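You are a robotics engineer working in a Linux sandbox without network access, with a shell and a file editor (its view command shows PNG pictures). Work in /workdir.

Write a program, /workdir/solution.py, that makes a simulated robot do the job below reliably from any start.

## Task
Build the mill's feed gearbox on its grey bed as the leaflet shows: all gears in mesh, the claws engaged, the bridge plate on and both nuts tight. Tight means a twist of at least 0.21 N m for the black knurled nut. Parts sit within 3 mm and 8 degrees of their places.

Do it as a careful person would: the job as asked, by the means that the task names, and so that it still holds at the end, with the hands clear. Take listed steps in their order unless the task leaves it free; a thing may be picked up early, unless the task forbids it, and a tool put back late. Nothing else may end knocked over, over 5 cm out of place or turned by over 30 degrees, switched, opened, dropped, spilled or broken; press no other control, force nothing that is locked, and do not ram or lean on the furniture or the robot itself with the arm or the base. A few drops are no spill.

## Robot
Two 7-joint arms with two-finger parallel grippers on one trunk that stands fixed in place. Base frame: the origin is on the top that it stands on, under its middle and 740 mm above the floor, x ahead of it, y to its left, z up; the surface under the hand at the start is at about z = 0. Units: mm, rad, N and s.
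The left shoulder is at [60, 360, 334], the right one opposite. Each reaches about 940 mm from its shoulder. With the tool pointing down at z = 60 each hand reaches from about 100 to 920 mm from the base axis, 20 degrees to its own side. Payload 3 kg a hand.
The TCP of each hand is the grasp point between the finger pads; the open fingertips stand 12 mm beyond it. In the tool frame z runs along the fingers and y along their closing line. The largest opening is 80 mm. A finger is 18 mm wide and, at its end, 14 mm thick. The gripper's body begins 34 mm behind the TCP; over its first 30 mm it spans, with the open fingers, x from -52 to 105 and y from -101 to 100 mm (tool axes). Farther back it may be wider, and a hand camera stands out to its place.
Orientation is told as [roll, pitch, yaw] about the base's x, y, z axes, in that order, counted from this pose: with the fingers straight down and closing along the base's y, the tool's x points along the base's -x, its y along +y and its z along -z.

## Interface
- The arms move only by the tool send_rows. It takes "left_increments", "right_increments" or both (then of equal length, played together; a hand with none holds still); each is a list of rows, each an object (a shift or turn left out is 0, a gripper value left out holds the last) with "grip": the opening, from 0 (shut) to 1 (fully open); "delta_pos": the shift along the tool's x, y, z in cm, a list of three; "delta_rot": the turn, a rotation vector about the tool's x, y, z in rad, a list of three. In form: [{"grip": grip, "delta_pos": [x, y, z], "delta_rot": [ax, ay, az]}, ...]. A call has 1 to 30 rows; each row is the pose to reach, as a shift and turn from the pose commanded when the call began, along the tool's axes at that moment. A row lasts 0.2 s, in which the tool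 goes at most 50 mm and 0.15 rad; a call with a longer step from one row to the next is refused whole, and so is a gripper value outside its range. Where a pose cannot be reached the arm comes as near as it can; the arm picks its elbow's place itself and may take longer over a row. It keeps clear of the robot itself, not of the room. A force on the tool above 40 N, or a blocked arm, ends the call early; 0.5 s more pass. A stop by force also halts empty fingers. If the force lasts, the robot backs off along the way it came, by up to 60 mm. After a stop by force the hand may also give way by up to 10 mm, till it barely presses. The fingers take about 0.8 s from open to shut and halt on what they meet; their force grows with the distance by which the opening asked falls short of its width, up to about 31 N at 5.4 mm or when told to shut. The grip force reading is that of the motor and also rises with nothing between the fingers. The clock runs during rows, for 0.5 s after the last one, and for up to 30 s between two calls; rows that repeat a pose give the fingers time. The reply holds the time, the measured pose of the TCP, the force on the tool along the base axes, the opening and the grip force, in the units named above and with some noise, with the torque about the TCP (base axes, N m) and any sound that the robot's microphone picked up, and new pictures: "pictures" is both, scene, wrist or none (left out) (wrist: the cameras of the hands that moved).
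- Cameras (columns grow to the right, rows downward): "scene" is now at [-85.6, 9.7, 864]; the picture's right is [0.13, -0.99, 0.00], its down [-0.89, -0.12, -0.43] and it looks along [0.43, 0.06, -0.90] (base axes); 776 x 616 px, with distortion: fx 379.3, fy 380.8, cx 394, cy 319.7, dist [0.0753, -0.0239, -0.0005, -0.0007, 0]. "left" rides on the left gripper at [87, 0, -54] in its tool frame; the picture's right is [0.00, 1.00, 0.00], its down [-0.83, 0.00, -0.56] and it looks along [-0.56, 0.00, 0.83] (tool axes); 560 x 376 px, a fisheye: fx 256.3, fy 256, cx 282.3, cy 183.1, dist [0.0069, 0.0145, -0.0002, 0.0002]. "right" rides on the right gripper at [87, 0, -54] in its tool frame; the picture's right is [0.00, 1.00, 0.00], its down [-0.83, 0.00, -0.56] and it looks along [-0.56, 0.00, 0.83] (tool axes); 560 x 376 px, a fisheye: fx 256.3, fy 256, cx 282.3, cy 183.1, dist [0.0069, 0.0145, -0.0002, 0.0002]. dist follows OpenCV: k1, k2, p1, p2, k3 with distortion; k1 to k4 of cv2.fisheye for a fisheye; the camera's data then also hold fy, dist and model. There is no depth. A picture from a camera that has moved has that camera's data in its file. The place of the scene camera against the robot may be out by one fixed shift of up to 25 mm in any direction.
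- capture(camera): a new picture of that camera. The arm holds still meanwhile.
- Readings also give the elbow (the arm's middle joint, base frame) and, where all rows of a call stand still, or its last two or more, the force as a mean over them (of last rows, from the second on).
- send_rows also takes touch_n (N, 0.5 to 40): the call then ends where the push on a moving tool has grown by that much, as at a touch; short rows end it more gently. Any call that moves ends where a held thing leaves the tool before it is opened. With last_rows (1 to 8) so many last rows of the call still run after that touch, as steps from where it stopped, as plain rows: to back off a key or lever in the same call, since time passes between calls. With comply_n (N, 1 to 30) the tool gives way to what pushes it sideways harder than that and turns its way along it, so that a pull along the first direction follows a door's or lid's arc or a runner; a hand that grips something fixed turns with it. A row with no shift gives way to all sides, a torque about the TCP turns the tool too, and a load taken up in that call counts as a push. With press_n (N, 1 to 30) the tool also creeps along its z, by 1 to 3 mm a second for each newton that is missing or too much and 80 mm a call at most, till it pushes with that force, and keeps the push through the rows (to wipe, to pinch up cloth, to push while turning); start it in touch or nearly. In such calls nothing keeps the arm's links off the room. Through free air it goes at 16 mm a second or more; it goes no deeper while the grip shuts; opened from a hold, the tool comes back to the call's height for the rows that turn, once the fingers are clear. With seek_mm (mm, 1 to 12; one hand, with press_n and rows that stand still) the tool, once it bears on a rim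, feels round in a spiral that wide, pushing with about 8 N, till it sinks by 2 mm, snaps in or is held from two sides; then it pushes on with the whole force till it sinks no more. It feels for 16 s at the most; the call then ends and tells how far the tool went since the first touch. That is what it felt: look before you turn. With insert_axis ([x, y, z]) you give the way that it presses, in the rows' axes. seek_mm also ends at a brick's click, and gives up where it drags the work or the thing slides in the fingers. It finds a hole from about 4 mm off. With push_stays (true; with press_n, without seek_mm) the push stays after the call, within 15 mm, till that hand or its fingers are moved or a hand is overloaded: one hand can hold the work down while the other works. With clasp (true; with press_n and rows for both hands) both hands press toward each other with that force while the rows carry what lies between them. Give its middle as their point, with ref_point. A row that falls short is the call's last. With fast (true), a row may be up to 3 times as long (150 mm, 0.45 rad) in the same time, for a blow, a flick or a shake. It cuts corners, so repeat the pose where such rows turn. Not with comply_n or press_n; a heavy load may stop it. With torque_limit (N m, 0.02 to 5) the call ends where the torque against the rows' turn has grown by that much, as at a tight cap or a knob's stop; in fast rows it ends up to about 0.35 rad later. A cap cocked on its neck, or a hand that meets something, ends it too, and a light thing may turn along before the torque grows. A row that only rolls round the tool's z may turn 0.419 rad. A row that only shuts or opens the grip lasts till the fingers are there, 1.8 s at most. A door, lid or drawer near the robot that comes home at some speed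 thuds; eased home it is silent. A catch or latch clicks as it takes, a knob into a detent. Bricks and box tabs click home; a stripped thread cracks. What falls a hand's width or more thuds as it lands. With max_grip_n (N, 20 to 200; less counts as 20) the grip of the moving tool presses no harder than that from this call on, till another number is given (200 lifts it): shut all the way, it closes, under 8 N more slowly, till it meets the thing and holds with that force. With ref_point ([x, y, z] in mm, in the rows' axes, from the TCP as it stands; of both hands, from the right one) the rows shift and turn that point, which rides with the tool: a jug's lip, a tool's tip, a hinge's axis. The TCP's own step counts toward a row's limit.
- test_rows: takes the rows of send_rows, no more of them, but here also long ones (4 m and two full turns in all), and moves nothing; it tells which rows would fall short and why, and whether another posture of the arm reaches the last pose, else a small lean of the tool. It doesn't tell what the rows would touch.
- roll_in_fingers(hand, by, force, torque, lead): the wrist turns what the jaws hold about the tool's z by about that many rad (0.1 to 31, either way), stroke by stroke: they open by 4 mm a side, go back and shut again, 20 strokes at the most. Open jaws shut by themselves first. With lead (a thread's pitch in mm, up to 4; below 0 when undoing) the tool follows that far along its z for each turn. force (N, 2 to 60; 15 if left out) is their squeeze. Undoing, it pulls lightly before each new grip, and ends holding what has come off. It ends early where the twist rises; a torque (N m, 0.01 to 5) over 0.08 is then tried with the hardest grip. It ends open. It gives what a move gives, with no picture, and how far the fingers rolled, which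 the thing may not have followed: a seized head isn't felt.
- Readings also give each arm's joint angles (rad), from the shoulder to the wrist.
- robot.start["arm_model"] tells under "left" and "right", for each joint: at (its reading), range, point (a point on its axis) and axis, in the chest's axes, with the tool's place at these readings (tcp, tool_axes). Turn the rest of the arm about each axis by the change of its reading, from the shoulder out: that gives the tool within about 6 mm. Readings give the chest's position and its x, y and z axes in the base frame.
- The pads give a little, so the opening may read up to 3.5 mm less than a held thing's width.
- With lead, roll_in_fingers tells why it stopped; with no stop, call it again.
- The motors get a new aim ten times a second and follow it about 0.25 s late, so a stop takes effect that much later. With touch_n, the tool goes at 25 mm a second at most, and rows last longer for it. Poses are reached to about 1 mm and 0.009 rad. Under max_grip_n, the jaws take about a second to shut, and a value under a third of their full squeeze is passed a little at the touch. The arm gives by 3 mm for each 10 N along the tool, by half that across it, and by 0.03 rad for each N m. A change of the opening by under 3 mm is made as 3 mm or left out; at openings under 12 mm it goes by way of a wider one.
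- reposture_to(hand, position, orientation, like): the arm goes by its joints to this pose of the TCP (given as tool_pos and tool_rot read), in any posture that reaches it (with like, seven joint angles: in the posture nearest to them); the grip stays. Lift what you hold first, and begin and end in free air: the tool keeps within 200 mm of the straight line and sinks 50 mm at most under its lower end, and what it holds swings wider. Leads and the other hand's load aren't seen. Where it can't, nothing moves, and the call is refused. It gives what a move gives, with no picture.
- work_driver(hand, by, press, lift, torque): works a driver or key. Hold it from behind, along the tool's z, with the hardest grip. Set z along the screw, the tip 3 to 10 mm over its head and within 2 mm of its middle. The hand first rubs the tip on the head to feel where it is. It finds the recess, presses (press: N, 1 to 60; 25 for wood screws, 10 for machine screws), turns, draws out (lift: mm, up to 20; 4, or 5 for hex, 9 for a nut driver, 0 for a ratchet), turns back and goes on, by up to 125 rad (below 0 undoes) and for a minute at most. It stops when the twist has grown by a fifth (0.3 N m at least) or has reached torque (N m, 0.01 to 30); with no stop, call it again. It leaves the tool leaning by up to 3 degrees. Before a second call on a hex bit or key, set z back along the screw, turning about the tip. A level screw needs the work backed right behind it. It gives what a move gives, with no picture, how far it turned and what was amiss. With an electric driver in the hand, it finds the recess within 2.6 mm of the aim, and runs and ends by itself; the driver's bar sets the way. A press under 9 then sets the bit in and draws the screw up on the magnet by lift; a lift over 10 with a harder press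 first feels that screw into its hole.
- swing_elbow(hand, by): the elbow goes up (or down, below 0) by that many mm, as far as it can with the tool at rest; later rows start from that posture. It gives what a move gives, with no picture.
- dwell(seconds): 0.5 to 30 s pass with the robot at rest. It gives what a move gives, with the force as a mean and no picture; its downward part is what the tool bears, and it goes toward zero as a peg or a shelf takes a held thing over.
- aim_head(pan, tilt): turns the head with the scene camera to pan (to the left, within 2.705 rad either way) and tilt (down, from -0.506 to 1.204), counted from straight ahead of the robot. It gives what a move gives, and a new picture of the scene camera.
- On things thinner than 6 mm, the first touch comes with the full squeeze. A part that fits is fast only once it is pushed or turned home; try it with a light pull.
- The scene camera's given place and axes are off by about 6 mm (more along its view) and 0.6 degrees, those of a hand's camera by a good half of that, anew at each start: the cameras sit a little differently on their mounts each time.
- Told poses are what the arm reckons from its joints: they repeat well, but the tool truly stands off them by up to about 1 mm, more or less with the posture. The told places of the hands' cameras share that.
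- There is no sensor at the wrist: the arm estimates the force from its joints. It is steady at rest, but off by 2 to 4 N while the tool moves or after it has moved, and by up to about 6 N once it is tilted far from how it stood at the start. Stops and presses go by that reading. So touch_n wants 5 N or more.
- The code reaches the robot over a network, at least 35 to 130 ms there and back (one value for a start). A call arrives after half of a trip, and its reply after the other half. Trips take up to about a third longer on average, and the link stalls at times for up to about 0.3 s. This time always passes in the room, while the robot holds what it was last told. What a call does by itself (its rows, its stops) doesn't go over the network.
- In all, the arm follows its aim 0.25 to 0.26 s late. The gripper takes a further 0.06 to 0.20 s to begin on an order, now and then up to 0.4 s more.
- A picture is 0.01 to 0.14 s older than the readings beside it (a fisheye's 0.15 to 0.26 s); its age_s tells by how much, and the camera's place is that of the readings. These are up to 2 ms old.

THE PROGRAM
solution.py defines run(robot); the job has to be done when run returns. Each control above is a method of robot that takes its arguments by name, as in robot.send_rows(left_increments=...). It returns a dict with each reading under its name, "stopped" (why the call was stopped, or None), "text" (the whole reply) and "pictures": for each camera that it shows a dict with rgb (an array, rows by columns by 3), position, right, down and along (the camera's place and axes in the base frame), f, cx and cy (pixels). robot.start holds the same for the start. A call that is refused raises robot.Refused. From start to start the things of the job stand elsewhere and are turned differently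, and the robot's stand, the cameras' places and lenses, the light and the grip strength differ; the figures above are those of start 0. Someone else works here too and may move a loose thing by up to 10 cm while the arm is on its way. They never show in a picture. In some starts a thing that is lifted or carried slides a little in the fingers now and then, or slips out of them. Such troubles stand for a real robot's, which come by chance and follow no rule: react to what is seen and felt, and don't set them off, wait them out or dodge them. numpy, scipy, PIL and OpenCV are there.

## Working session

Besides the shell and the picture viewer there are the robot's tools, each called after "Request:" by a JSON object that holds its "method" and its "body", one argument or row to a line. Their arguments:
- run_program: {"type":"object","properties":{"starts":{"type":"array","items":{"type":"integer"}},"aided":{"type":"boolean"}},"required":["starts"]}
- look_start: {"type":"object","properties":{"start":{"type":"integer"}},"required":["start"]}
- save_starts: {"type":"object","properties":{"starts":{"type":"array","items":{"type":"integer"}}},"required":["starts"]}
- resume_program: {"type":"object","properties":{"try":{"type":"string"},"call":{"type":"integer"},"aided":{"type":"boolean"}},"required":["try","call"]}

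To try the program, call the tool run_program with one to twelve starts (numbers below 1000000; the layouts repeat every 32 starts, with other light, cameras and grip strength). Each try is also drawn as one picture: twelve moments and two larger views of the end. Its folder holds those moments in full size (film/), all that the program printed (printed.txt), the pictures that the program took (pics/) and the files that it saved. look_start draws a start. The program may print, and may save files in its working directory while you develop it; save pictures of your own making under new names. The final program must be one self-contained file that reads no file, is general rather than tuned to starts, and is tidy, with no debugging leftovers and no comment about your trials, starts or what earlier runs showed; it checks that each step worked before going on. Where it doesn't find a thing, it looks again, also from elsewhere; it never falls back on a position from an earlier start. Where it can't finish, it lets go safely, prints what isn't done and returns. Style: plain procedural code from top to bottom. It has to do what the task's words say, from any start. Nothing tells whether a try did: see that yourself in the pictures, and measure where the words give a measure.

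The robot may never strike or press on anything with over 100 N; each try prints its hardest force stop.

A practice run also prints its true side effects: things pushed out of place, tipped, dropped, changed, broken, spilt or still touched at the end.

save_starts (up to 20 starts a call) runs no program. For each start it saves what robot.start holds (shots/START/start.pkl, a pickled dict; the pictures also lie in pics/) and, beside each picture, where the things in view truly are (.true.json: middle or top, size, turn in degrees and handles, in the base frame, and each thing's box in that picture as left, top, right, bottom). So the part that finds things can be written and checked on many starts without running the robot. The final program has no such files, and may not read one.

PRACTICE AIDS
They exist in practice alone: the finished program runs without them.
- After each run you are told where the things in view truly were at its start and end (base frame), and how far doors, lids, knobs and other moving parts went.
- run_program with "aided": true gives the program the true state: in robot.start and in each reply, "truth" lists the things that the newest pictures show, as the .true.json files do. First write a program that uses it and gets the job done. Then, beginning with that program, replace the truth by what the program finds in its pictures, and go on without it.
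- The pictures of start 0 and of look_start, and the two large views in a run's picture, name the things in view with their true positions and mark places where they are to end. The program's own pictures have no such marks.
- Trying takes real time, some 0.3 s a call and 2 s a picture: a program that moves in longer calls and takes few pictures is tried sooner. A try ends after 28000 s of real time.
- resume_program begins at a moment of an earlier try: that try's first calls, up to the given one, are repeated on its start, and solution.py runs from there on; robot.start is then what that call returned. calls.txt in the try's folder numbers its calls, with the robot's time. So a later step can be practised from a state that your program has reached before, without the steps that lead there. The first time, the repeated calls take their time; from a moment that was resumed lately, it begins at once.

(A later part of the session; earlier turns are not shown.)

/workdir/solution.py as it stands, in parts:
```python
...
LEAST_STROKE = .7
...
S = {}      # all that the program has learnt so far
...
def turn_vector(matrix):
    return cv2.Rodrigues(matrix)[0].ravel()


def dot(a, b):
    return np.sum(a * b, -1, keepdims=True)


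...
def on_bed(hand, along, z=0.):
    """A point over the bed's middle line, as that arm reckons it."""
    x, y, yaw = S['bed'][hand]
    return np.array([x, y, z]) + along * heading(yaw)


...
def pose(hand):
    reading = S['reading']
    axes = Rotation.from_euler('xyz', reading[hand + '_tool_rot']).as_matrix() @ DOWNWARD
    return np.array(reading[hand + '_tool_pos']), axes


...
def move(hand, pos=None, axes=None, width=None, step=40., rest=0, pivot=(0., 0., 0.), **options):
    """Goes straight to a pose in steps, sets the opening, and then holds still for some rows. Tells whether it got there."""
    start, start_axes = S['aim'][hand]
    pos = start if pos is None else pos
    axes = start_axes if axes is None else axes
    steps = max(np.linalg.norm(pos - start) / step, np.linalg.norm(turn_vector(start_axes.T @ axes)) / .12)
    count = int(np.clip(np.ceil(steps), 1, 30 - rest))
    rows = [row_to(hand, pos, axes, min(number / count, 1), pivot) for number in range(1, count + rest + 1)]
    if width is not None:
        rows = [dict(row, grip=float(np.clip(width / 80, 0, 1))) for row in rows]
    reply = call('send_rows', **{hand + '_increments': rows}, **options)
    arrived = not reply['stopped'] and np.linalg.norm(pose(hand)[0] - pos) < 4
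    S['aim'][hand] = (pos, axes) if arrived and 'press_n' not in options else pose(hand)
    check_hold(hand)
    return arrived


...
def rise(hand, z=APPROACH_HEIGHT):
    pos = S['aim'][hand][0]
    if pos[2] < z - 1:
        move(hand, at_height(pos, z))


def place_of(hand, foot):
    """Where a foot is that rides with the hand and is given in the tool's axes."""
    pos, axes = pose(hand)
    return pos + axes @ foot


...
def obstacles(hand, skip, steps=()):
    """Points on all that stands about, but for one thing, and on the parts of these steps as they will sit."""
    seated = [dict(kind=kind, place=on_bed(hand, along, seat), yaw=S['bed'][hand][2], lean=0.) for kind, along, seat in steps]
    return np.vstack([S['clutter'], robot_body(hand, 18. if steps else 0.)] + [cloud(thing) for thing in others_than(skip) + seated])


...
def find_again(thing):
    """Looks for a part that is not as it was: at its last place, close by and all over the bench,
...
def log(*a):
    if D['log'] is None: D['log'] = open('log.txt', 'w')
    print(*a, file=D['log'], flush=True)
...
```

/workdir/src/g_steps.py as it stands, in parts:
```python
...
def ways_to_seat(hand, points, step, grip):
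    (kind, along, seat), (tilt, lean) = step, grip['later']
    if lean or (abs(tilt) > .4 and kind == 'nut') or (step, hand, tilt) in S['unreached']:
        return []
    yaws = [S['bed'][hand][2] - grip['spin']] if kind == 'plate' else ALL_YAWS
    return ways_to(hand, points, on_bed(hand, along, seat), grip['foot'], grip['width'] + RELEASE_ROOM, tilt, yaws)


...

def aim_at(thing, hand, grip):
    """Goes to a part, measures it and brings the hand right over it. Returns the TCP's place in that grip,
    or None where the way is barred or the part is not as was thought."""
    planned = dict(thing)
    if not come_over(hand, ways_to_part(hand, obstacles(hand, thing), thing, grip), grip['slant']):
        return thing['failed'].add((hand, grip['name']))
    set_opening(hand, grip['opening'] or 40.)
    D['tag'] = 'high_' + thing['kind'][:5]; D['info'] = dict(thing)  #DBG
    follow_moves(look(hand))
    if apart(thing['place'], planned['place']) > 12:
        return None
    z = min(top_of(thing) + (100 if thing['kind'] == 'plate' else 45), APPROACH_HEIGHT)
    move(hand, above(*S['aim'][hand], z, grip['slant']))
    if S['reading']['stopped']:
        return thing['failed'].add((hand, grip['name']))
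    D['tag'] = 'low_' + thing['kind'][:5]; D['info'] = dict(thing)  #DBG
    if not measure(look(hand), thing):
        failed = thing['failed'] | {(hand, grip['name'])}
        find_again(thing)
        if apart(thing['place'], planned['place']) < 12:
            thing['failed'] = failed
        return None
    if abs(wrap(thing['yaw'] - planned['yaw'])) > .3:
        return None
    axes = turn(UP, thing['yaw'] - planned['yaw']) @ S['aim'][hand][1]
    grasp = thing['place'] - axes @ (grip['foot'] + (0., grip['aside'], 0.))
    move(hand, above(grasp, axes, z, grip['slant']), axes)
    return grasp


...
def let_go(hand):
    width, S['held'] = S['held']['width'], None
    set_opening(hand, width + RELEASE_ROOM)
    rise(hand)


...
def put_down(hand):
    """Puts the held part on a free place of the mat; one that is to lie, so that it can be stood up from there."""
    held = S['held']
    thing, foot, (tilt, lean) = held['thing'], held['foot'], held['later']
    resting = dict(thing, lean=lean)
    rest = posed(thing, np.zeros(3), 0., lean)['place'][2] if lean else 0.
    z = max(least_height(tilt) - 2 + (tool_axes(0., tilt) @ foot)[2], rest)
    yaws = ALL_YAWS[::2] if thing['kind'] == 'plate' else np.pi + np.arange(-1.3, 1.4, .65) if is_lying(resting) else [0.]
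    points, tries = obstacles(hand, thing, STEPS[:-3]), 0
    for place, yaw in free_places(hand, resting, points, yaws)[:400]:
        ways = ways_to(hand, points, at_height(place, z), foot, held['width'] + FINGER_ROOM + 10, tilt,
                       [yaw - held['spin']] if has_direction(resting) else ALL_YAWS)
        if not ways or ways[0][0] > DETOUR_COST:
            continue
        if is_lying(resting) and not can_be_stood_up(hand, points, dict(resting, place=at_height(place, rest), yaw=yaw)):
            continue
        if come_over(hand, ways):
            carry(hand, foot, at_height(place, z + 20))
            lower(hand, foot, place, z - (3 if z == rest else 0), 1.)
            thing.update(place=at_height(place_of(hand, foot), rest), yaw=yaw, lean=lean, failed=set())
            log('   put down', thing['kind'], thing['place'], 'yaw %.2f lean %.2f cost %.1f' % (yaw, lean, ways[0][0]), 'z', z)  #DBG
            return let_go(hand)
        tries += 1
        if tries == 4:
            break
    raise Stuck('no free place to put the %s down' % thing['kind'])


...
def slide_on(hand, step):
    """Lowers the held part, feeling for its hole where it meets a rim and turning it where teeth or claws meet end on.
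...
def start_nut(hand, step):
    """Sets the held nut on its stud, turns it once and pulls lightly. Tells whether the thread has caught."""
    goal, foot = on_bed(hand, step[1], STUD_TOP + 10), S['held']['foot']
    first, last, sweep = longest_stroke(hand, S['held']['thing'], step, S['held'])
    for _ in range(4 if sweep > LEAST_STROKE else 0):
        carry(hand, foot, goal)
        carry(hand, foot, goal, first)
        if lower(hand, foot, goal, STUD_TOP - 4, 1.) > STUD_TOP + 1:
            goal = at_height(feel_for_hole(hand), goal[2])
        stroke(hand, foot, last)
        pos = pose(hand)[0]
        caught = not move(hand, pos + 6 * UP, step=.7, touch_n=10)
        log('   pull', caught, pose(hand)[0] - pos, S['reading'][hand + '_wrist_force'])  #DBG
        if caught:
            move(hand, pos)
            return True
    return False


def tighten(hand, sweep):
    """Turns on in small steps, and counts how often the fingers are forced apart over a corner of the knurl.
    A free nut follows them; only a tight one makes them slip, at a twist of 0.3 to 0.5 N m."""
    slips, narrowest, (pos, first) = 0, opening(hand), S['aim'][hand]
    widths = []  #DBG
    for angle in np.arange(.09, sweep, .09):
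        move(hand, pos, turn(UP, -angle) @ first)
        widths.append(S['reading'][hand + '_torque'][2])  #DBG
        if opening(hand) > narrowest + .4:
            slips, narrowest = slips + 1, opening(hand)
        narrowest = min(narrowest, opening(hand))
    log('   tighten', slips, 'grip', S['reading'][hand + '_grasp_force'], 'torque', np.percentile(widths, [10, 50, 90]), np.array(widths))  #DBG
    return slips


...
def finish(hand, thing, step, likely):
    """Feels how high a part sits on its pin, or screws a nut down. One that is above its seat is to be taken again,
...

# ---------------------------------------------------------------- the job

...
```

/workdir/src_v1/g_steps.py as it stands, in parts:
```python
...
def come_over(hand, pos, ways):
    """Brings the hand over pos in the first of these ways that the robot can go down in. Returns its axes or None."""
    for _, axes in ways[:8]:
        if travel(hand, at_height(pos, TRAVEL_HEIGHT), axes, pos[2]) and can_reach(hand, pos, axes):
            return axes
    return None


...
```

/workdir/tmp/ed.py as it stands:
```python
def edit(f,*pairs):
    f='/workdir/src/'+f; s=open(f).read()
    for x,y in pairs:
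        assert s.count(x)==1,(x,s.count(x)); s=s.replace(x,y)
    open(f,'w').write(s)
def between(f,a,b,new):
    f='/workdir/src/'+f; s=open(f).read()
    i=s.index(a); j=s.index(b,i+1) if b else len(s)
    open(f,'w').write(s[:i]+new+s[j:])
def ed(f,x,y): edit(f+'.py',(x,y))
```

```bash
cd /workdir; cat src/e_survey.py; cat src/y_dbg.py; cat build.py
```

```text
# ---------------------------------------------------------------- looking round

def look_round(hand, spots):
    views = []
    for spot in spots:
        pos, axes = around_shoulder(hand, *spot)
        if S['bed']:
            pos[0] = min(pos[0], S['bed'][hand][0] + WALL_DISTANCE - 150)
            if abs(pos[1] - S['bed'][hand][1]) > KIT_REACH + 100:
                continue
        if travel(hand, pos, axes):
            views.append(look(hand))
    return views


def look_over_bench():
    return [view for hand in S['hands'] for view in look_round(hand, NEAR_SPOTS + FAR_SPOTS)]


def find_bed():
    grid = floor_grid((300, 0), 300, 900, 3.)
    for shift in (0., .25):
        for hand in HANDS:
            S['views'] += look_round(hand, [(inward + shift, *rest) for inward, *rest in NEAR_SPOTS])
        scores, yaws = long_scores(S['views'], 'bed', grid, np.pi / 2 + np.arange(-.5, .51, .05))
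        score, place, index = peaks(scores, grid, 1)[0]
        log('bed', score, place, yaws[index])  #DBG
        if score > .4:
            S['bed'] = {hand: np.r_[place[:2], yaws[index]] for hand in HANDS}
            return
    raise Stuck('the bed was not found')


def fit_mount(hand, views):
    """Fits how a camera really sits on its hand, and where the bed is, to the bed's holes in these views."""
    def misses(values, sightings):
        S['mount'][hand] = MOUNT[0] + values[:3], MOUNT[1] @ cv2.Rodrigues(values[3:6])[0]
        S['bed'][hand] = values[6:]
        errors = [project(view, on_bed(hand, along, BED_TOP)) - pixel for view, along, pixel in sightings]
        return np.r_[np.ravel(errors) / .3, values[:3] / 4, values[3:6] / .008]

    values = np.r_[np.zeros(6), S['bed'][hand]]
    for reach in (22., 8., 3.):
        sightings = []
        for view in views:
            for along in AXLE_PLACES:
                place, contrast = find_hole(view, on_bed(hand, along, BED_TOP), HOLE_RADIUS, reach)
                if contrast > .12 and sample(view['open'], project(view, place + 8 * RING)).min() > .99:
                    sightings.append((view, along, project(view, place)))
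        if len(sightings) < 9:
            return False
        values = least_squares(misses, values, loss='soft_l1', x_scale='jac', args=(sightings,)).x
    errors = np.abs(misses(values, sightings)[:-6]) * .3
    log('mount', hand, len(sightings), values[:3], values[3:6] * 1000, values[6:8], round(values[8], 4), 'px', np.percentile(errors, [50, 90, 100]))  #DBG
    return np.median(errors) < .5


def orient_bed(hand, views):
    """The studs stand at unequal distances from the middle axle; they tell which end of the bed is which."""
    evidence = [sum(fit_edges([view], dict(kind='stud', place=on_bed(hand, way * along, BED_TOP), yaw=0., lean=0.), LEVEL, 1.)[1]
                    for view in views for along in STUD_PLACES) for way in (1, -1)]
    log('studs', hand, evidence)  #DBG
    if evidence[1] > evidence[0]:
        S['bed'][hand] = S['bed'][hand] + (0., 0., np.pi)


def calibrate(hand):
    """Looks at the bed's holes from places along it, with the hand turned all ways. Tells whether the fit is good."""
    views = []
    for shift in (0., .35):
        for twist, along, z in ((-1.8, -70, 145), (-1.1, 70, 215), (-.4, 70, 145), (.3, -70, 215),
                                (1., -70, 145), (1.7, 70, 145), (2.4, 0, 215), (3., 0, 145)):
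            line = on_bed(hand, along) - shoulder(hand)
            pos, axes = around_shoulder(hand, SIDE[hand] * bearing(line), np.clip(np.hypot(*line[:2]), 340, 740), z)
            if travel(hand, pos, turn(UP, SIDE[hand] * (twist + shift)) @ axes):
                views.append(look(hand))
        if fit_mount(hand, views):
            orient_bed(hand, views)
            S['views'] += views[1::2]
            return True
    return False


def survey():
    """Finds the bed, calibrates the arms that reach it, and takes pictures of all the bench around it."""
    find_bed()
    for hand in HANDS[::-1]:
        if apart(on_bed(hand, 0.), shoulder(hand)) < 800 and calibrate(hand):
            S['hands'].append(hand)
            S['views'] += look_round(hand, FAR_SPOTS)
    if not S['hands']:
        raise Stuck("the bed's holes could not be measured")
    S['views'] = [view for view in S['views'] if view['hand'] in S['hands']]


# ---------------------------------------------------------------- what stands where

def best_spot(views, kind, grid, others, near=None):
    """The likeliest place on the grid for a loose thing of that kind, clear of the others, as (score, place, yaw)."""
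    if is_flat(kind):
        scores, yaws = long_scores(views, kind, grid, np.arange(0, np.pi, .05))
    else:
        scores, yaws = round_scores(views, kind, grid), np.zeros(grid.shape[:2])
    for other in others:
        scores[footprint(other, grid, 7.)] = -1
    scores[np.abs(grid[..., 1] - on_bed(S['hands'][0], 0.)[1]) > KIT_REACH] -= .3
    if near is not None:
        scores[np.linalg.norm(grid - near, axis=2) > 9] = -1
    score, place, index = peaks(scores, grid, 1)[0]
    return score, place, yaws[index]


def take_stock():
    """Lists the bed and the kit's parts, the most distinct kinds first."""
    hand = S['hands'][0]
    for kind in ('bed', 'lugs'):
        add_thing(kind, on_bed(hand, BED_MIDDLE), S['bed'][hand][2], loose=False)
    for along in STUD_PLACES:
        add_thing('stud', on_bed(hand, along, BED_TOP), loose=False)
    grid = floor_grid((290, S['bed'][hand][1]), 290, KIT_REACH + 60, 2.)
    for kind in ('stand', 'plate', 'cream gear', 'steel gear', 'brass gear', 'bush', 'bush', 'bush',
                 'pillar', 'pillar', 'spacer', 'black gear', 'nut', 'nut'):
        score, place, yaw = best_spot(S['views'], kind, grid, S['things'])
        add_thing(kind, place, yaw)
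        log('stock', kind, place, '%.2f' % score, 'err %.1f' % terr(S['things'][-1]))  #DBG
        if kind == 'stand':
            for along in STAND_PLACES:
                add_thing('axle', at_height(place + along * heading(yaw), STAND_FLOOR))
    S['stock'] = [dict(thing) for thing in S['things']]


def map_clutter():
    """Whatever else hides the mat from all sides is in the way, and so is the wall. Leaflets lean away from their foot."""
    cell, levels = 8., np.array([3., 15., 28., 42., 56., 70., 90., 115., 145., 180., 220.])
    bed = on_bed(S['hands'][0], 0.)
    grid = floor_grid((480, bed[1]), 256, KIT_REACH + 200, cell)
    points = grid + levels[:, None, None, None] * UP
    solid = np.ones(points.shape[:-1], bool)
    for view in S['views']:
        mat = cv2.erode(np.float32(likeness(view, 'mat') > .2) * view['open'], np.ones((3, 3)))
        solid &= sample(mat, project(view, points)) < .5
    solid[5:] = np.logical_and.accumulate(solid[5:])
    for thing in S['things']:
        solid[:, footprint(thing, grid, 22.)] = False
    for hand in HANDS:
        solid[3:, np.linalg.norm(grid - at_height(shoulder(hand), 0), axis=2) < 260] = False
    height = (solid * (1.15 * levels + 6)[:, None, None]).max(0)
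    beyond_mat = (grid[..., 0] <= 480) & (np.convolve(solid[0].all(0), np.ones(11), 'same') > 0)
    height[beyond_mat] = np.minimum(height[beyond_mat], 60.)
    for row in np.flatnonzero(grid[:, 0, 0] > 480):
        height[row] = np.minimum(height[row], height[row - 1] + 1.45 * cell + 4 * (height[row - 1] == 0))
    height = np.maximum(height, cv2.dilate(height * (height > 60), np.ones((1, 5))))
    layers = [grid[height > z] + np.minimum(height[height > z], z + 20)[:, None] * UP for z in np.arange(0., 270., 20.)]
    wall = [(bed[0] + WALL_DISTANCE, y, z) for y in np.arange(-1000., 1000., 25.) for z in np.arange(0., 600., 25.)]
    S['clutter'] = np.vstack(layers + [wall])
    S['height'] = (grid, height)  #DBG


np.set_printoptions(precision=2, suppress=True, linewidth=200)
D = dict(n=0, tag='v', truth={}, log=None, held=False, aided=False)
def log(*a):
    if D['log'] is None: D['log'] = open('log.txt', 'w')
    print(*a, file=D['log'], flush=True)
def keep(hand, picture):
    r = S['reading']
    for t in r.get('truth') or []:
        D['truth'][(t['name'], *t['centre'][:2])] = t
    pickle.dump(dict(pic=picture, truth=r.get('truth'), pose=pose(hand), hand=hand, mount=S['mount'][hand], bed=S['bed'].get(hand), info=D.get('info'),
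                     things=S['things'], mat=S['mat'].get(hand),
                     r={k: v for k, v in r.items() if k not in ('pictures', 'truth')}), open(f"v{D['n']:03d}_{D['tag']}.pkl", 'wb'))
    D['n'] += 1


NM={'flanged bush':'bush','short spacer':'spacer','blue pillar':'pillar','black knurled nut':'nut','bridge plate':'plate','steel axle':'axle','axle stand':'stand'}
def terr(thing, T=None):
    T = T or D['truth'].values()
    return min([apart(middle_of(thing), t['centre']) for t in T if NM.get(t['name'], t['name']) == thing['kind']] or [-1])
def save(name):
    log('SAVE', name, 't', S['reading']['t'])
    pickle.dump({k: v for k, v in S.items() if k not in ('robot', 'views', 'reading')}, open(name + '.state', 'wb'))
def restore(robot, path):
    S.update(pickle.load(open('/workdir/runs/' + path + '.state', 'rb')), robot=robot, reading=robot.start, views=[])


def tr(goal, kind):
    return [(t['centre'],t['foot_top_z'],t['tilt'],t['yaw']) for t in S['reading'].get('truth') or [] if apart(t['centre'],goal)<12 and NM.get(t['name'],t['name'])==kind]
def held_error(hand):
    kind=S['held']['thing']['kind']; pos,axes=pose(hand)
    T=[t for t in S['reading'].get('truth') or [] if NM.get(t['name'],t['name'])==kind and np.linalg.norm(t['centre']-pos)<90]
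    if T:
        e=turn(UP,yaw_of(axes)).T@(T[0]['centre']-place_of(hand,S['held']['foot'])-UP*height_of(kind)/2)
        log('   SLID' if np.abs(e).max()>1.8 or T[0]['tilt']>1.5 and kind!='steel gear' else '   held',kind,e,'tilt',T[0]['tilt'],'width %.1f'%(opening(hand)-S['held']['width']))


def lost_truth(thing):
    known = [o for o in others_than(thing) if o['kind'] == thing['kind']]
    return [(t['centre'], t['tilt']) for t in S['reading'].get('truth') or [] if NM.get(t['name'], t['name']) == thing['kind'] and all(apart(t['centre'], middle_of(o)) > 8 for o in known)]


import sys,glob,re
mode=sys.argv[1]
s=''.join(open(f).read() for f in sorted(glob.glob('/workdir/src/[a-h]_*.py')))
if mode=='final':
    s=''.join(l for l in s.splitlines(True) if '#DBG' not in l).rstrip()+'\n'
else:
    s=s.rstrip()+'\n\n\n'+open('/workdir/src/y_dbg.py').read()
    if mode!='dbg': s+=open(f'/workdir/src/z_{mode}.py').read()
open('/workdir/solution.py','w').write(s)
compile(s,'solution.py','exec'); print(len(s.splitlines()),'lines')
import dis,builtins,types
ns={}; code=compile(s,'solution.py','exec'); exec(code,ns)
used=set()
def walk(c):
    for i in dis.get_instructions(c):
        if i.opname in('LOAD_GLOBAL','LOAD_NAME'):
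            used.add(i.argval)
            if i.argval not in ns and not hasattr(builtins,i.argval): print('UNDEFINED',i.argval,'in',c.co_name)
    for k in c.co_consts:
        if isinstance(k,types.CodeType): walk(k)
walk(code)
if mode=='final': print('unused:',[n for n in ns if n not in used and not n.startswith('__') and n!='run'])
```

```bash
cd /workdir; cat src/f_refind.py
```

```text
# ---------------------------------------------------------------- keeping track of the parts

def shift_thing(thing, place, yaw):
    spin = wrap(yaw - thing['yaw'], np.pi)
    if thing['kind'] == 'stand':
        for axle in S['things']:
            if axle['kind'] == 'axle' and axle['loose'] and axle['place'][2] == STAND_FLOOR:
                axle.update(place=place + turn(UP, spin) @ (axle['place'] - thing['place']), failed=set())
    thing.update(place=place, yaw=thing['yaw'] + spin, failed=set())


def follow_moves(view):
    """Takes note of loose things near the hand that no longer stand where they stood."""
    for thing in S['things']:
        if not thing['loose'] or thing['lean'] or thing['place'][2] > 0 or apart(thing['place'], camera_place(view)[0]) > 270:
            continue
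        others, grid = [other for other in others_than(thing) if other['kind'] != 'axle'], floor_grid(thing['place'], 130, 130, 2.)
        here = best_spot([view], thing['kind'], grid, others, thing['place'])
        if here[0] < .25 and all(shows(view, thing['place'] + z * UP, 15.) for z in (10., height_of(thing['kind']))):
            score, place, yaw = best_spot([view], thing['kind'], grid, others)
            log('   gone', thing['kind'], thing['place'], '%.2f' % here[0], '-> %.2f' % score, place, 'err %.1f' % terr(thing, S['reading'].get('truth')))  #DBG
            if score > max(.33, 2 * here[0]):
                log('   MOVED', thing['kind'], 'err %.1f' % terr(dict(thing, place=place), S['reading'].get('truth')))  #DBG
                shift_thing(thing, place, yaw)


def posed(thing, middle, yaw, lean):
    """A copy of a round thing in that attitude, resting on the level of that point with its middle over it."""
    copy = dict(thing, place=np.zeros(3), yaw=yaw, lean=lean)
    rest = THINGS[thing['kind']]['lying'][0] if is_lying(copy) else height_of(thing['kind']) if lean else 0.
    return dict(copy, place=middle + at_height(-middle_of(copy), rest))


def silhouette(view, thing):
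    mask = np.zeros(view['open'].shape, np.float32)
    pieces = [cloud(thing)] if is_flat(thing['kind']) else [
        thing['place'] + np.vstack([radius * RING + z * UP for z in ends]) @ axes_of(thing).T for radius, *ends in shell(thing['kind'])]
    for points in pieces:
        cv2.fillConvexPoly(mask, cv2.convexHull(np.int32(project(view, points) * 4)), 1, shift=2)
    return mask


def evidence_of(view, thing):
    """How much each pixel looks like this part, and whether it counts: flat things are a background, others hide it."""
    coloured = np.minimum(2 * likeness(view, THINGS[thing['kind']]['colour']), 1)
    evidence, weight = np.maximum(coloured, .6 - 1.2 * likeness(view, 'mat')), view['open'].copy()
    for other in others_than(thing):
        covered = cv2.dilate(silhouette(view, other), np.ones((5, 5))) > 0
        if is_flat(other['kind']):
            evidence[covered] = (coloured * (1 - likeness(view, THINGS[other['kind']]['colour'])))[covered]
        else:
            weight[covered] = 0
    return evidence, weight


def shape_scores(view, evidence, weight, thing, shifts):
    """How well the pixels that look like a part fill its silhouette, and no more, with the part shifted by each of these."""
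    inside = silhouette(view, thing)
    wider = cv2.dilate(inside, np.ones((9, 9)))
    x, y, width, height = cv2.boundingRect(np.uint8(wider))
    if min(width, height) < 10:
        return np.zeros(len(shifts))
    middle = project(view, middle_of(thing)[None])
    corners = project(view, middle_of(thing) + shifts) - middle + (x, y)
    means = []
    for mask in (inside, wider - inside):
        mask = mask[y:y + height, x:x + width]
        total, seen = (sample(cv2.matchTemplate(image, mask, cv2.TM_CCORR), corners) for image in (evidence * weight, weight))
        means.append(total / np.maximum(seen, .5 * mask.sum() + 1))
    return means[0] - means[1]


def fit_attitude(view, thing, reach=6.):
    """Fits a round thing's place, and its yaw if it lies, to its edges. Returns the fitted copy and its score."""
    place, score = fit_edges([view], thing, LEVEL, reach)
    best = dict(thing, place=place)
    for step in (.12, .04) if is_lying(thing) else ():
        middle = middle_of(best)
        for yaw in best['yaw'] + step * np.array([-2, -1, 1, 2]):
            trial = dict(best, yaw=yaw)
            trial['place'] = trial['place'] + middle - middle_of(trial)
            place, trial_score = fit_edges([view], trial, LEVEL, 1.)
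            if trial_score > score:
                best, score = dict(trial, place=place), trial_score
    return best, score


def floor_under(points):
    return np.max([(thing['place'][2] + height_of(thing['kind'])) * footprint(thing, points, 0.)
                   for thing in S['things'] if is_flat(thing['kind'])], 0)


def identify(views, thing, near, reach):
    """How a round part lies within reach of this point, as a score and a fitted copy."""
    shape, around = THINGS[thing['kind']], floor_grid((0, 0), reach, reach, 2.).reshape(-1, 3)
    groups = [[(0., 0.)], [(yaw, np.pi / 2 - shape['lying'][1]) for yaw in ALL_YAWS[6:18]]]
    if not shape.get('reversible'):
        groups += [[(0., np.pi)], [(yaw + np.pi, lean) for yaw, lean in groups[1]]]
    seen, fits = [(view, *evidence_of(view, thing)) for view in views], []
    floors = floor_under(near + around)
    for floor in np.unique(floors):
        shifts = around[floors == floor]
        for group in groups:
            trials = []
            for yaw, lean in group:
                trial = posed(thing, at_height(near, floor), yaw, lean)
                scores = np.mean([shape_scores(*sight, trial, shifts) for sight in seen], 0)
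                trials.append((scores.max(), dict(trial, place=trial['place'] + shifts[scores.argmax()])))
            filled, trial = max(trials, key=lambda entry: entry[0])
            fitted = [fit_attitude(view, trial) for view in views]
            spread = np.ptp([middle_of(fit) for fit, _ in fitted], axis=0).max()
            edges = [(score - .3) * len(outline(fit, camera_place(view)[0])[0]) / 120 for view, (fit, score) in zip(views, fitted)]
            fits.append((filled + np.mean(edges) - .015 * spread - .035 * trial['lean'], fitted[-1][0]))
            log('      try lean %.2f yaw %.2f floor %.0f' % (trial['lean'], trial['yaw'], floor), middle_of(fitted[-1][0]), 'filled %.2f' % filled, np.array([score for _, score in fitted]), np.array(edges), 'spread %.1f' % spread, '=> %.2f' % fits[-1][0])  #DBG
    return max(fits, key=lambda entry: entry[0])


def straight_edges(view, centre):
    """For each straight edge near a point, the ray to its middle and the normal of the plane in which the camera sees it."""
    eye, axes = camera_place(view)
    colours = sample(view['colours'], project(view, centre + floor_grid((0, 0), 90, 90, .5) @ axes.T))
    edges = []
    for channel in cv2.split(np.uint8(np.clip(110 + colours * (110, 330, 330), 0, 255))):
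        lines = cv2.createLineSegmentDetector(quant=1.).detect(channel)[0]
        for ends in [] if lines is None else lines.reshape(-1, 2, 2):
            rays = centre - eye + (ends[:, ::-1] / 2 - 90) @ axes[:, :2].T
            if apart(*ends) > 30:
                edges.append((rays.mean(0), unit(np.cross(*rays))))
    return edges


def axle_lines(views, near):
    """Every line, as a point and a direction, on which an axle near this point would show one of the edges in both views."""
    (eye, _), (other_eye, _) = map(camera_place, views)
    edges, other_edges = (straight_edges(view, near + 35 * UP) for view in views)
    lines = []
    for ray, normal in edges:
        for _, other_normal in other_edges:
            line = np.cross(normal, other_normal)
            point = eye + ray * ((other_eye - eye) @ other_normal) / (ray @ other_normal)
            if np.linalg.norm(line) > .25 and abs(unit(line)[2]) > .17 and apart(point, near) < 70 and -10 < point[2] < 105:
                lines += [(point + np.linalg.solve([normal, other_normal, line], (side, other_side, 0.)), unit(line * line[2]))
                          for side in (-5., 5.) for other_side in (-5., 5.)]
    return lines


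def find_axle_in_stand(views, axle, near):
    """Fits an axle that stands or leans in the stand's hole nearest to this point. Returns a score and a fitted copy."""
    stand = next(thing for thing in S['things'] if thing['kind'] == 'stand')
    holes = [at_height(stand['place'] + along * heading(stand['yaw']), STAND_FLOOR) for along in STAND_PLACES]
    hole, fits = min(holes, key=lambda hole: apart(hole, near)), [(0., axle)]
    if apart(hole, near) > 30 or any(np.linalg.norm(other['place'] - hole) < 10 for other in others_than(axle) if other['kind'] == 'axle'):
        return fits[0]
    for lean, yaw in [(0., 0.)] + [(lean, yaw) for lean in np.linspace(.07, STAND_PLAY, 4) for yaw in ALL_YAWS]:
        trial = dict(axle, place=hole, yaw=yaw, lean=lean)
        trial['place'], score = fit_edges(views, dict(trial, kind='axle in its hole'), LEVEL, 3.)
        top = 2 * middle_of(trial) - trial['place']
        if all(sample(view['colours'], project(view, top[None]))[0, 0] > 0 for view in views):
            fits.append((score + .04 * (not lean), trial))
    return max(fits, key=lambda fit: fit[0])


def find_raised_axle(views, axle, near):
    """An axle that stands or leans mirrors the mat, so it is known by its edges alone. Returns a score and a fitted copy."""
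    lines = axle_lines(views, near) if len(views) == 2 else []
    if not lines:
        return 0., axle
    points, directions = np.array(lines)[:, None].transpose(2, 0, 1, 3)
    points, sides = points + np.arange(-72., 73., 2.)[:, None] * directions, []
    for view in views:
        across, free = unit(np.cross(directions, points - camera_place(view)[0])), dict(view, open=evidence_of(view, axle)[1])
        for side in (across, -across):
            strength = np.cumsum(edge_strength(free, project(view, points + 4.4 * side), project(view, points + 5.6 * side)), 1)
            sides.append((strength[:, 36:] - strength[:, :-36]) / 36)
    feet = points[:, :-36] - directions
    scores = np.sqrt(np.min(sides, 0) * np.mean(sides, 0)) * (np.abs(feet[..., 2] - 15) < 17)
    fits = []
    for index in np.argsort(-scores.max(1))[:6]:
        line = directions[index, 0]
        trial = dict(axle, place=feet[index, scores[index].argmax()], yaw=bearing(line), lean=np.arccos(line[2]))
        trials = [(trial, [line], 8.)]
        if trial['lean'] < .17:
            middle = middle_of(trial)
            trials = [(dict(axle, place=at_height(middle, floor), lean=0.), LEVEL, 3.) for floor in (floor_under(middle), STAND_FLOOR)]
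        for trial, *search in trials:
            place, score = fit_edges(views, trial, *search)
            fits.append((scores[index].max() + score - (.33 if trial['lean'] else .19), dict(trial, place=place)))
    return max(fits, key=lambda fit: fit[0])


def likely_places(views, thing):
    """Places that now look like a part of that kind and did not at first, the likeliest first."""
    kind, home = thing['kind'], at_height(thing['place'], 0.)
    grid = floor_grid((270, S['bed'][S['working']][1]), 420, KIT_REACH + 340, 3.)
    size = max(min(max(shell(kind))[0], 14.), 6.)
    total, weight = np.zeros((2,) + grid.shape[:2], np.float32)
    for view in views:
        evidence, counts = evidence_of(view, thing)
        pixels = project(view, grid + size * UP)
        share = sample(counts, pixels) * np.float32(400 / np.maximum(np.linalg.norm(grid - camera_place(view)[0], axis=2), 300)) ** 6
        total += share * sample(evidence, pixels)
        weight += share
    radius = np.linalg.norm(floor_grid((0, 0), 51, 51, 3.), axis=2)
    now = total / (weight + .05)
    scores = mean_over(now, radius < size) - mean_over(now, (radius > 36) & (radius < 51))
    before = cv2.dilate(1 - np.minimum(2 * mosaic(S['views'], 'mat', grid, 4.), 1), np.ones((3, 3)))
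    for first in S['stock']:
        before[footprint(first, grid, 10 + height_of(first['kind']) / 2)] = 0
    scores -= .7 * mean_over(before, radius < size) + np.linalg.norm(grid - home, axis=2) / 2500
    D['map'] = (now, before, scores)  #DBG
    return [place for score, place, _ in peaks(scores, grid, 3, 45.) if score > .12]


def look_closely(place):
    """Up to two close pictures of a place from different sides."""
    views = []
    for hand in sorted(S['hands'], key=lambda hand: abs(apart(place, shoulder(hand)) - 480) - 100 * (hand == S['working'])):
        points = obstacles(hand, None)
        for tilt in (0., .35, .7):
            ways = ways_to(hand, points, place, tool_axes(0., tilt).T @ (-50 * np.sin(tilt), 0., -105.), 90., tilt, ALL_YAWS)
            for _ in range(2):
                ways = [way for way in ways if all(abs(wrap(yaw_of(way[2]) - yaw_of(view['axes']))) > 1. for view in views)]
                if come_over(hand, ways):
                    move(hand, at_height(S['aim'][hand][0], 105.), width=80., rest=2)
                    views.append(look(hand))
                if len(views) == 2:
                    return views
    return views


def look_about(point):
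    hand, views = S['working'], []
    line = point - shoulder(hand)
    for inward in (0., -.35, .35):
        if travel(hand, *around_shoulder(hand, SIDE[hand] * bearing(line) + inward, np.clip(np.hypot(*line[:2]) + 40, 380, 600), 260., .4)):
            views.append(look(hand))
    return views


def find_plate(views, plate):
    score, place, yaw = best_spot(views, 'plate', floor_grid(plate['place'], 260, 260, 2.), others_than(plate))
    log('   PLATE', score, place, yaw, lost_truth(plate))  #DBG
    if score > .4:
        plate.update(place=place, yaw=yaw, failed=set())
    return score > .4


def examine(views, thing, near, least_score):
    """How a part is placed near this point, as a fitted copy, or None where it does not show clearly enough."""
    fits = [identify(views, thing, near, 46.)]
    if apart(middle_of(fits[0][1]), near) > 25:
        fits = [identify(views, thing, at_height(middle_of(fits[0][1]), 0.), 20.)]
    if thing['kind'] == 'axle':
        fits += [find_axle_in_stand(views, thing, near), find_raised_axle(views, thing, near)]
    for score, found in fits: log('   CANDIDATE', thing['kind'], near, '%.2f' % score, middle_of(found), 'lean %.2f yaw %.2f' % (found['lean'], found['yaw']), 'truly', lost_truth(thing))  #DBG
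    clear = [(fit_edges(views, found, LEVEL, 2.)[1] - .15 * (rank == 2), found) for rank, (score, found) in enumerate(fits) if score > least_score]
    return max(clear, key=lambda fit: fit[0], default=(0., None))[1]


def find_again(thing):
    """Looks for a part that is not as it was: at its last place, close by and all over the bench,
    and then once more for a fainter likeness."""
    rise(S['working'])
    set_opening(S['working'], 80.)
    for stage, least_score in [(stage, least_score) for least_score in (.55, .32) for stage in range(3)]:
        D['tag'] = 'search_' + thing['kind'][:5]; D['info'] = dict(thing)  #DBG
        views = [] if stage == 0 else look_about(thing['place']) if stage == 1 else look_over_bench()
        if thing['kind'] == 'plate':
            if views and find_plate(views, thing):
                return
            continue
        for place in likely_places(views, thing) if views else [at_height(middle_of(thing), 0.)]:
            D['tag'] = 'close_' + thing['kind'][:5]; D['info'] = dict(thing, near=place)  #DBG
            close = look_closely(place)
            found = close and examine(close, thing, place, least_score)
            if found:
                return thing.update(found, failed=set())
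    raise Stuck('the %s was not found again' % thing['kind'])


def measure(view, thing):
    """Measures a part's place closely, unless it sits on a pin. Tells whether it is there."""
    if thing['kind'] == 'plate':
        return fit_plate(view, thing)
    if is_on_pin(thing):
        return True
    found, score = fit_attitude(view, thing, 11. if thing['lean'] else 6.)
    log('   fit', thing['kind'], found['place'], 'moved', found['place'] - thing['place'], '%.2f' % (found['yaw'] - thing['yaw']), 'score %.2f' % score, 'truth %.1f' % terr(found, S['reading'].get('truth')))  #DBG
    if score < .4 or (thing['place'][2] == 0 and identify([view], thing, thing['place'], 14.)[1]['lean']):
        return False
    thing.update(found)
    return True
```

```bash
cd /workdir; cat tmp/tq.py
```

```text
import re,glob,numpy as np
for f in sorted(glob.glob('/workdir/runs/066_*/log.txt')):
    txt=open(f).read()
    out=[]
    for blk in txt.split('run down')[1:]:
        T=[(int(m[1]),float(m[2]),np.array(m[3].split(),float)) for m in re.finditer(r'tighten (\d+) grip ([\d.]+) torque \[[^\]]*\] \[([^\]]*)\]',blk)]
        if len(T)<2: continue
        free=T[0][2][:len(T[0][2])//2].mean()
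        y=T[-1][2]; a=np.arange(len(y))*.09
        A=np.c_[np.ones_like(a),np.sin(12*a),np.cos(12*a),np.sin(24*a),np.cos(24*a)]
        c=np.linalg.lstsq(A,y,rcond=None)[0]
        out.append('grip %.0f n %d free %.2f mean %.2f peak %.2f res %.2f'%(T[-1][1],len(y),free,y.mean()-free,(A@c).max()-free,np.std(y-A@c)))
    print(f[14:26],' | '.join(out))
```

```bash
cd /workdir; cp -r src tmp/src_066; grep -n "return .*\.add(\|return thing.update\|return rise\|return let_go\|return find_again" src/[a-h]_*.py
```

```text
src/f_refind.py:277:                return thing.update(found, failed=set())
src/g_steps.py:139:        return thing['failed'].add((hand, grip['name']))
src/g_steps.py:148:        return thing['failed'].add((hand, grip['name']))
src/g_steps.py:316:            return let_go(hand)
src/g_steps.py:507:        return find_again(thing)
src/g_steps.py:525:        return S['unreached'].add((step, hand, held['later'][0]))
src/g_steps.py:528:        return rise(hand)
```

```bash
cd /workdir; cat > tmp/e1.py <<'EOF'
exec(open('/workdir/tmp/ed.py').read())
ed('f_refind', """                return thing.update(found, failed=set())
""", """                thing.update(found, failed=set())
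                return
""")
ed('g_steps', '''def aim_at(thing, hand, grip):''', '''def rule_out(thing, hand, grip):
    thing['failed'].add((hand, grip['name']))


def aim_at(thing, hand, grip):''')
ed('g_steps', """grip), grip['slant']):
        return thing['failed'].add((hand, grip['name']))
""", """grip), grip['slant']):
        rule_out(thing, hand, grip)
        return None
""")
ed('g_steps', """    if S['reading']['stopped']:
        return thing['failed'].add((hand, grip['name']))
""", """    if S['reading']['stopped']:
        rule_out(thing, hand, grip)
        return None
""")
ed('g_steps', """        thing['failed'].add((hand, grip['name']))
        set_opening""", """        rule_out(thing, hand, grip)
        set_opening""")
ed('g_steps', """                thing['failed'].add((hand, grip['name']))
            return True""", """                rule_out(thing, hand, grip)
            return True""")
ed('g_steps', """            return let_go(hand)
""", """            let_go(hand)
            return
""")
ed('g_steps', """        return find_again(thing)
    loose = z > seat + 2.5
    thing.update(place=on_bed(hand, along, z if loose else seat), yaw=S['bed'][hand][2], lean=0., loose=loose)
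""", """        find_again(thing)
    else:
        loose = z > seat + 2.5
        thing.update(place=on_bed(hand, along, z if loose else seat), yaw=S['bed'][hand][2], lean=0., loose=loose)
""")
between('g_steps.py', "    held = S['held']\n    if not come_over(hand, ways_to_seat(hand, obstacles(hand, held['thing']), step, held)):", "# ---------------------------------------------------------------- the job",
"""    held = S['held']
    if not come_over(hand, ways_to_seat(hand, obstacles(hand, held['thing']), step, held)):
        S['unreached'].add((step, hand, held['later'][0]))
    elif start_nut(hand, step) if step[0] == 'nut' else slide_on(hand, step):
        z = place_of(hand, held['foot'])[2]
        let_go(hand)
        finish(hand, held['thing'], step, z)
    else:
        rise(hand)


""")
ed('g_steps', """    for _ in range(4 if sweep > LEAST_STROKE else 0):
""", """    if sweep < LEAST_STROKE:
        S['unreached'].add((step, hand, S['held']['later'][0]))
        return False
    for _ in range(4):
""")
ed('g_steps', "at a twist of 0.3 to 0.5 N m.", "at a twist of 0.25 to 0.5 N m.")
ed('b_arm', """    S['aim'][hand] = (pos, axes) if arrived and 'press_n' not in options else pose(hand)
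""", """    as_aimed = arrived and 'press_n' not in options and angle_between(pose(hand)[1], axes) < .06
    if arrived and 'press_n' not in options and not as_aimed: log('   TURN SHORT', angle_between(pose(hand)[1], axes))  #DBG
    S['aim'][hand] = (pos, axes) if as_aimed else pose(hand)
""")
ed('b_arm', "np.linalg.norm(turn_vector(start_axes.T @ axes)) / .12)", "angle_between(start_axes, axes) / .12)")
ed('a_head', """def dot(a, b):""", """def angle_between(axes, other_axes):
    return np.linalg.norm(turn_vector(axes.T @ other_axes))


def dot(a, b):""")
EOF
python3 tmp/e1.py && python3 build.py final && cp solution.py tmp/final_a.py && python3 build.py dbg
```

```text
1878 lines
unused: []
1974 lines
```

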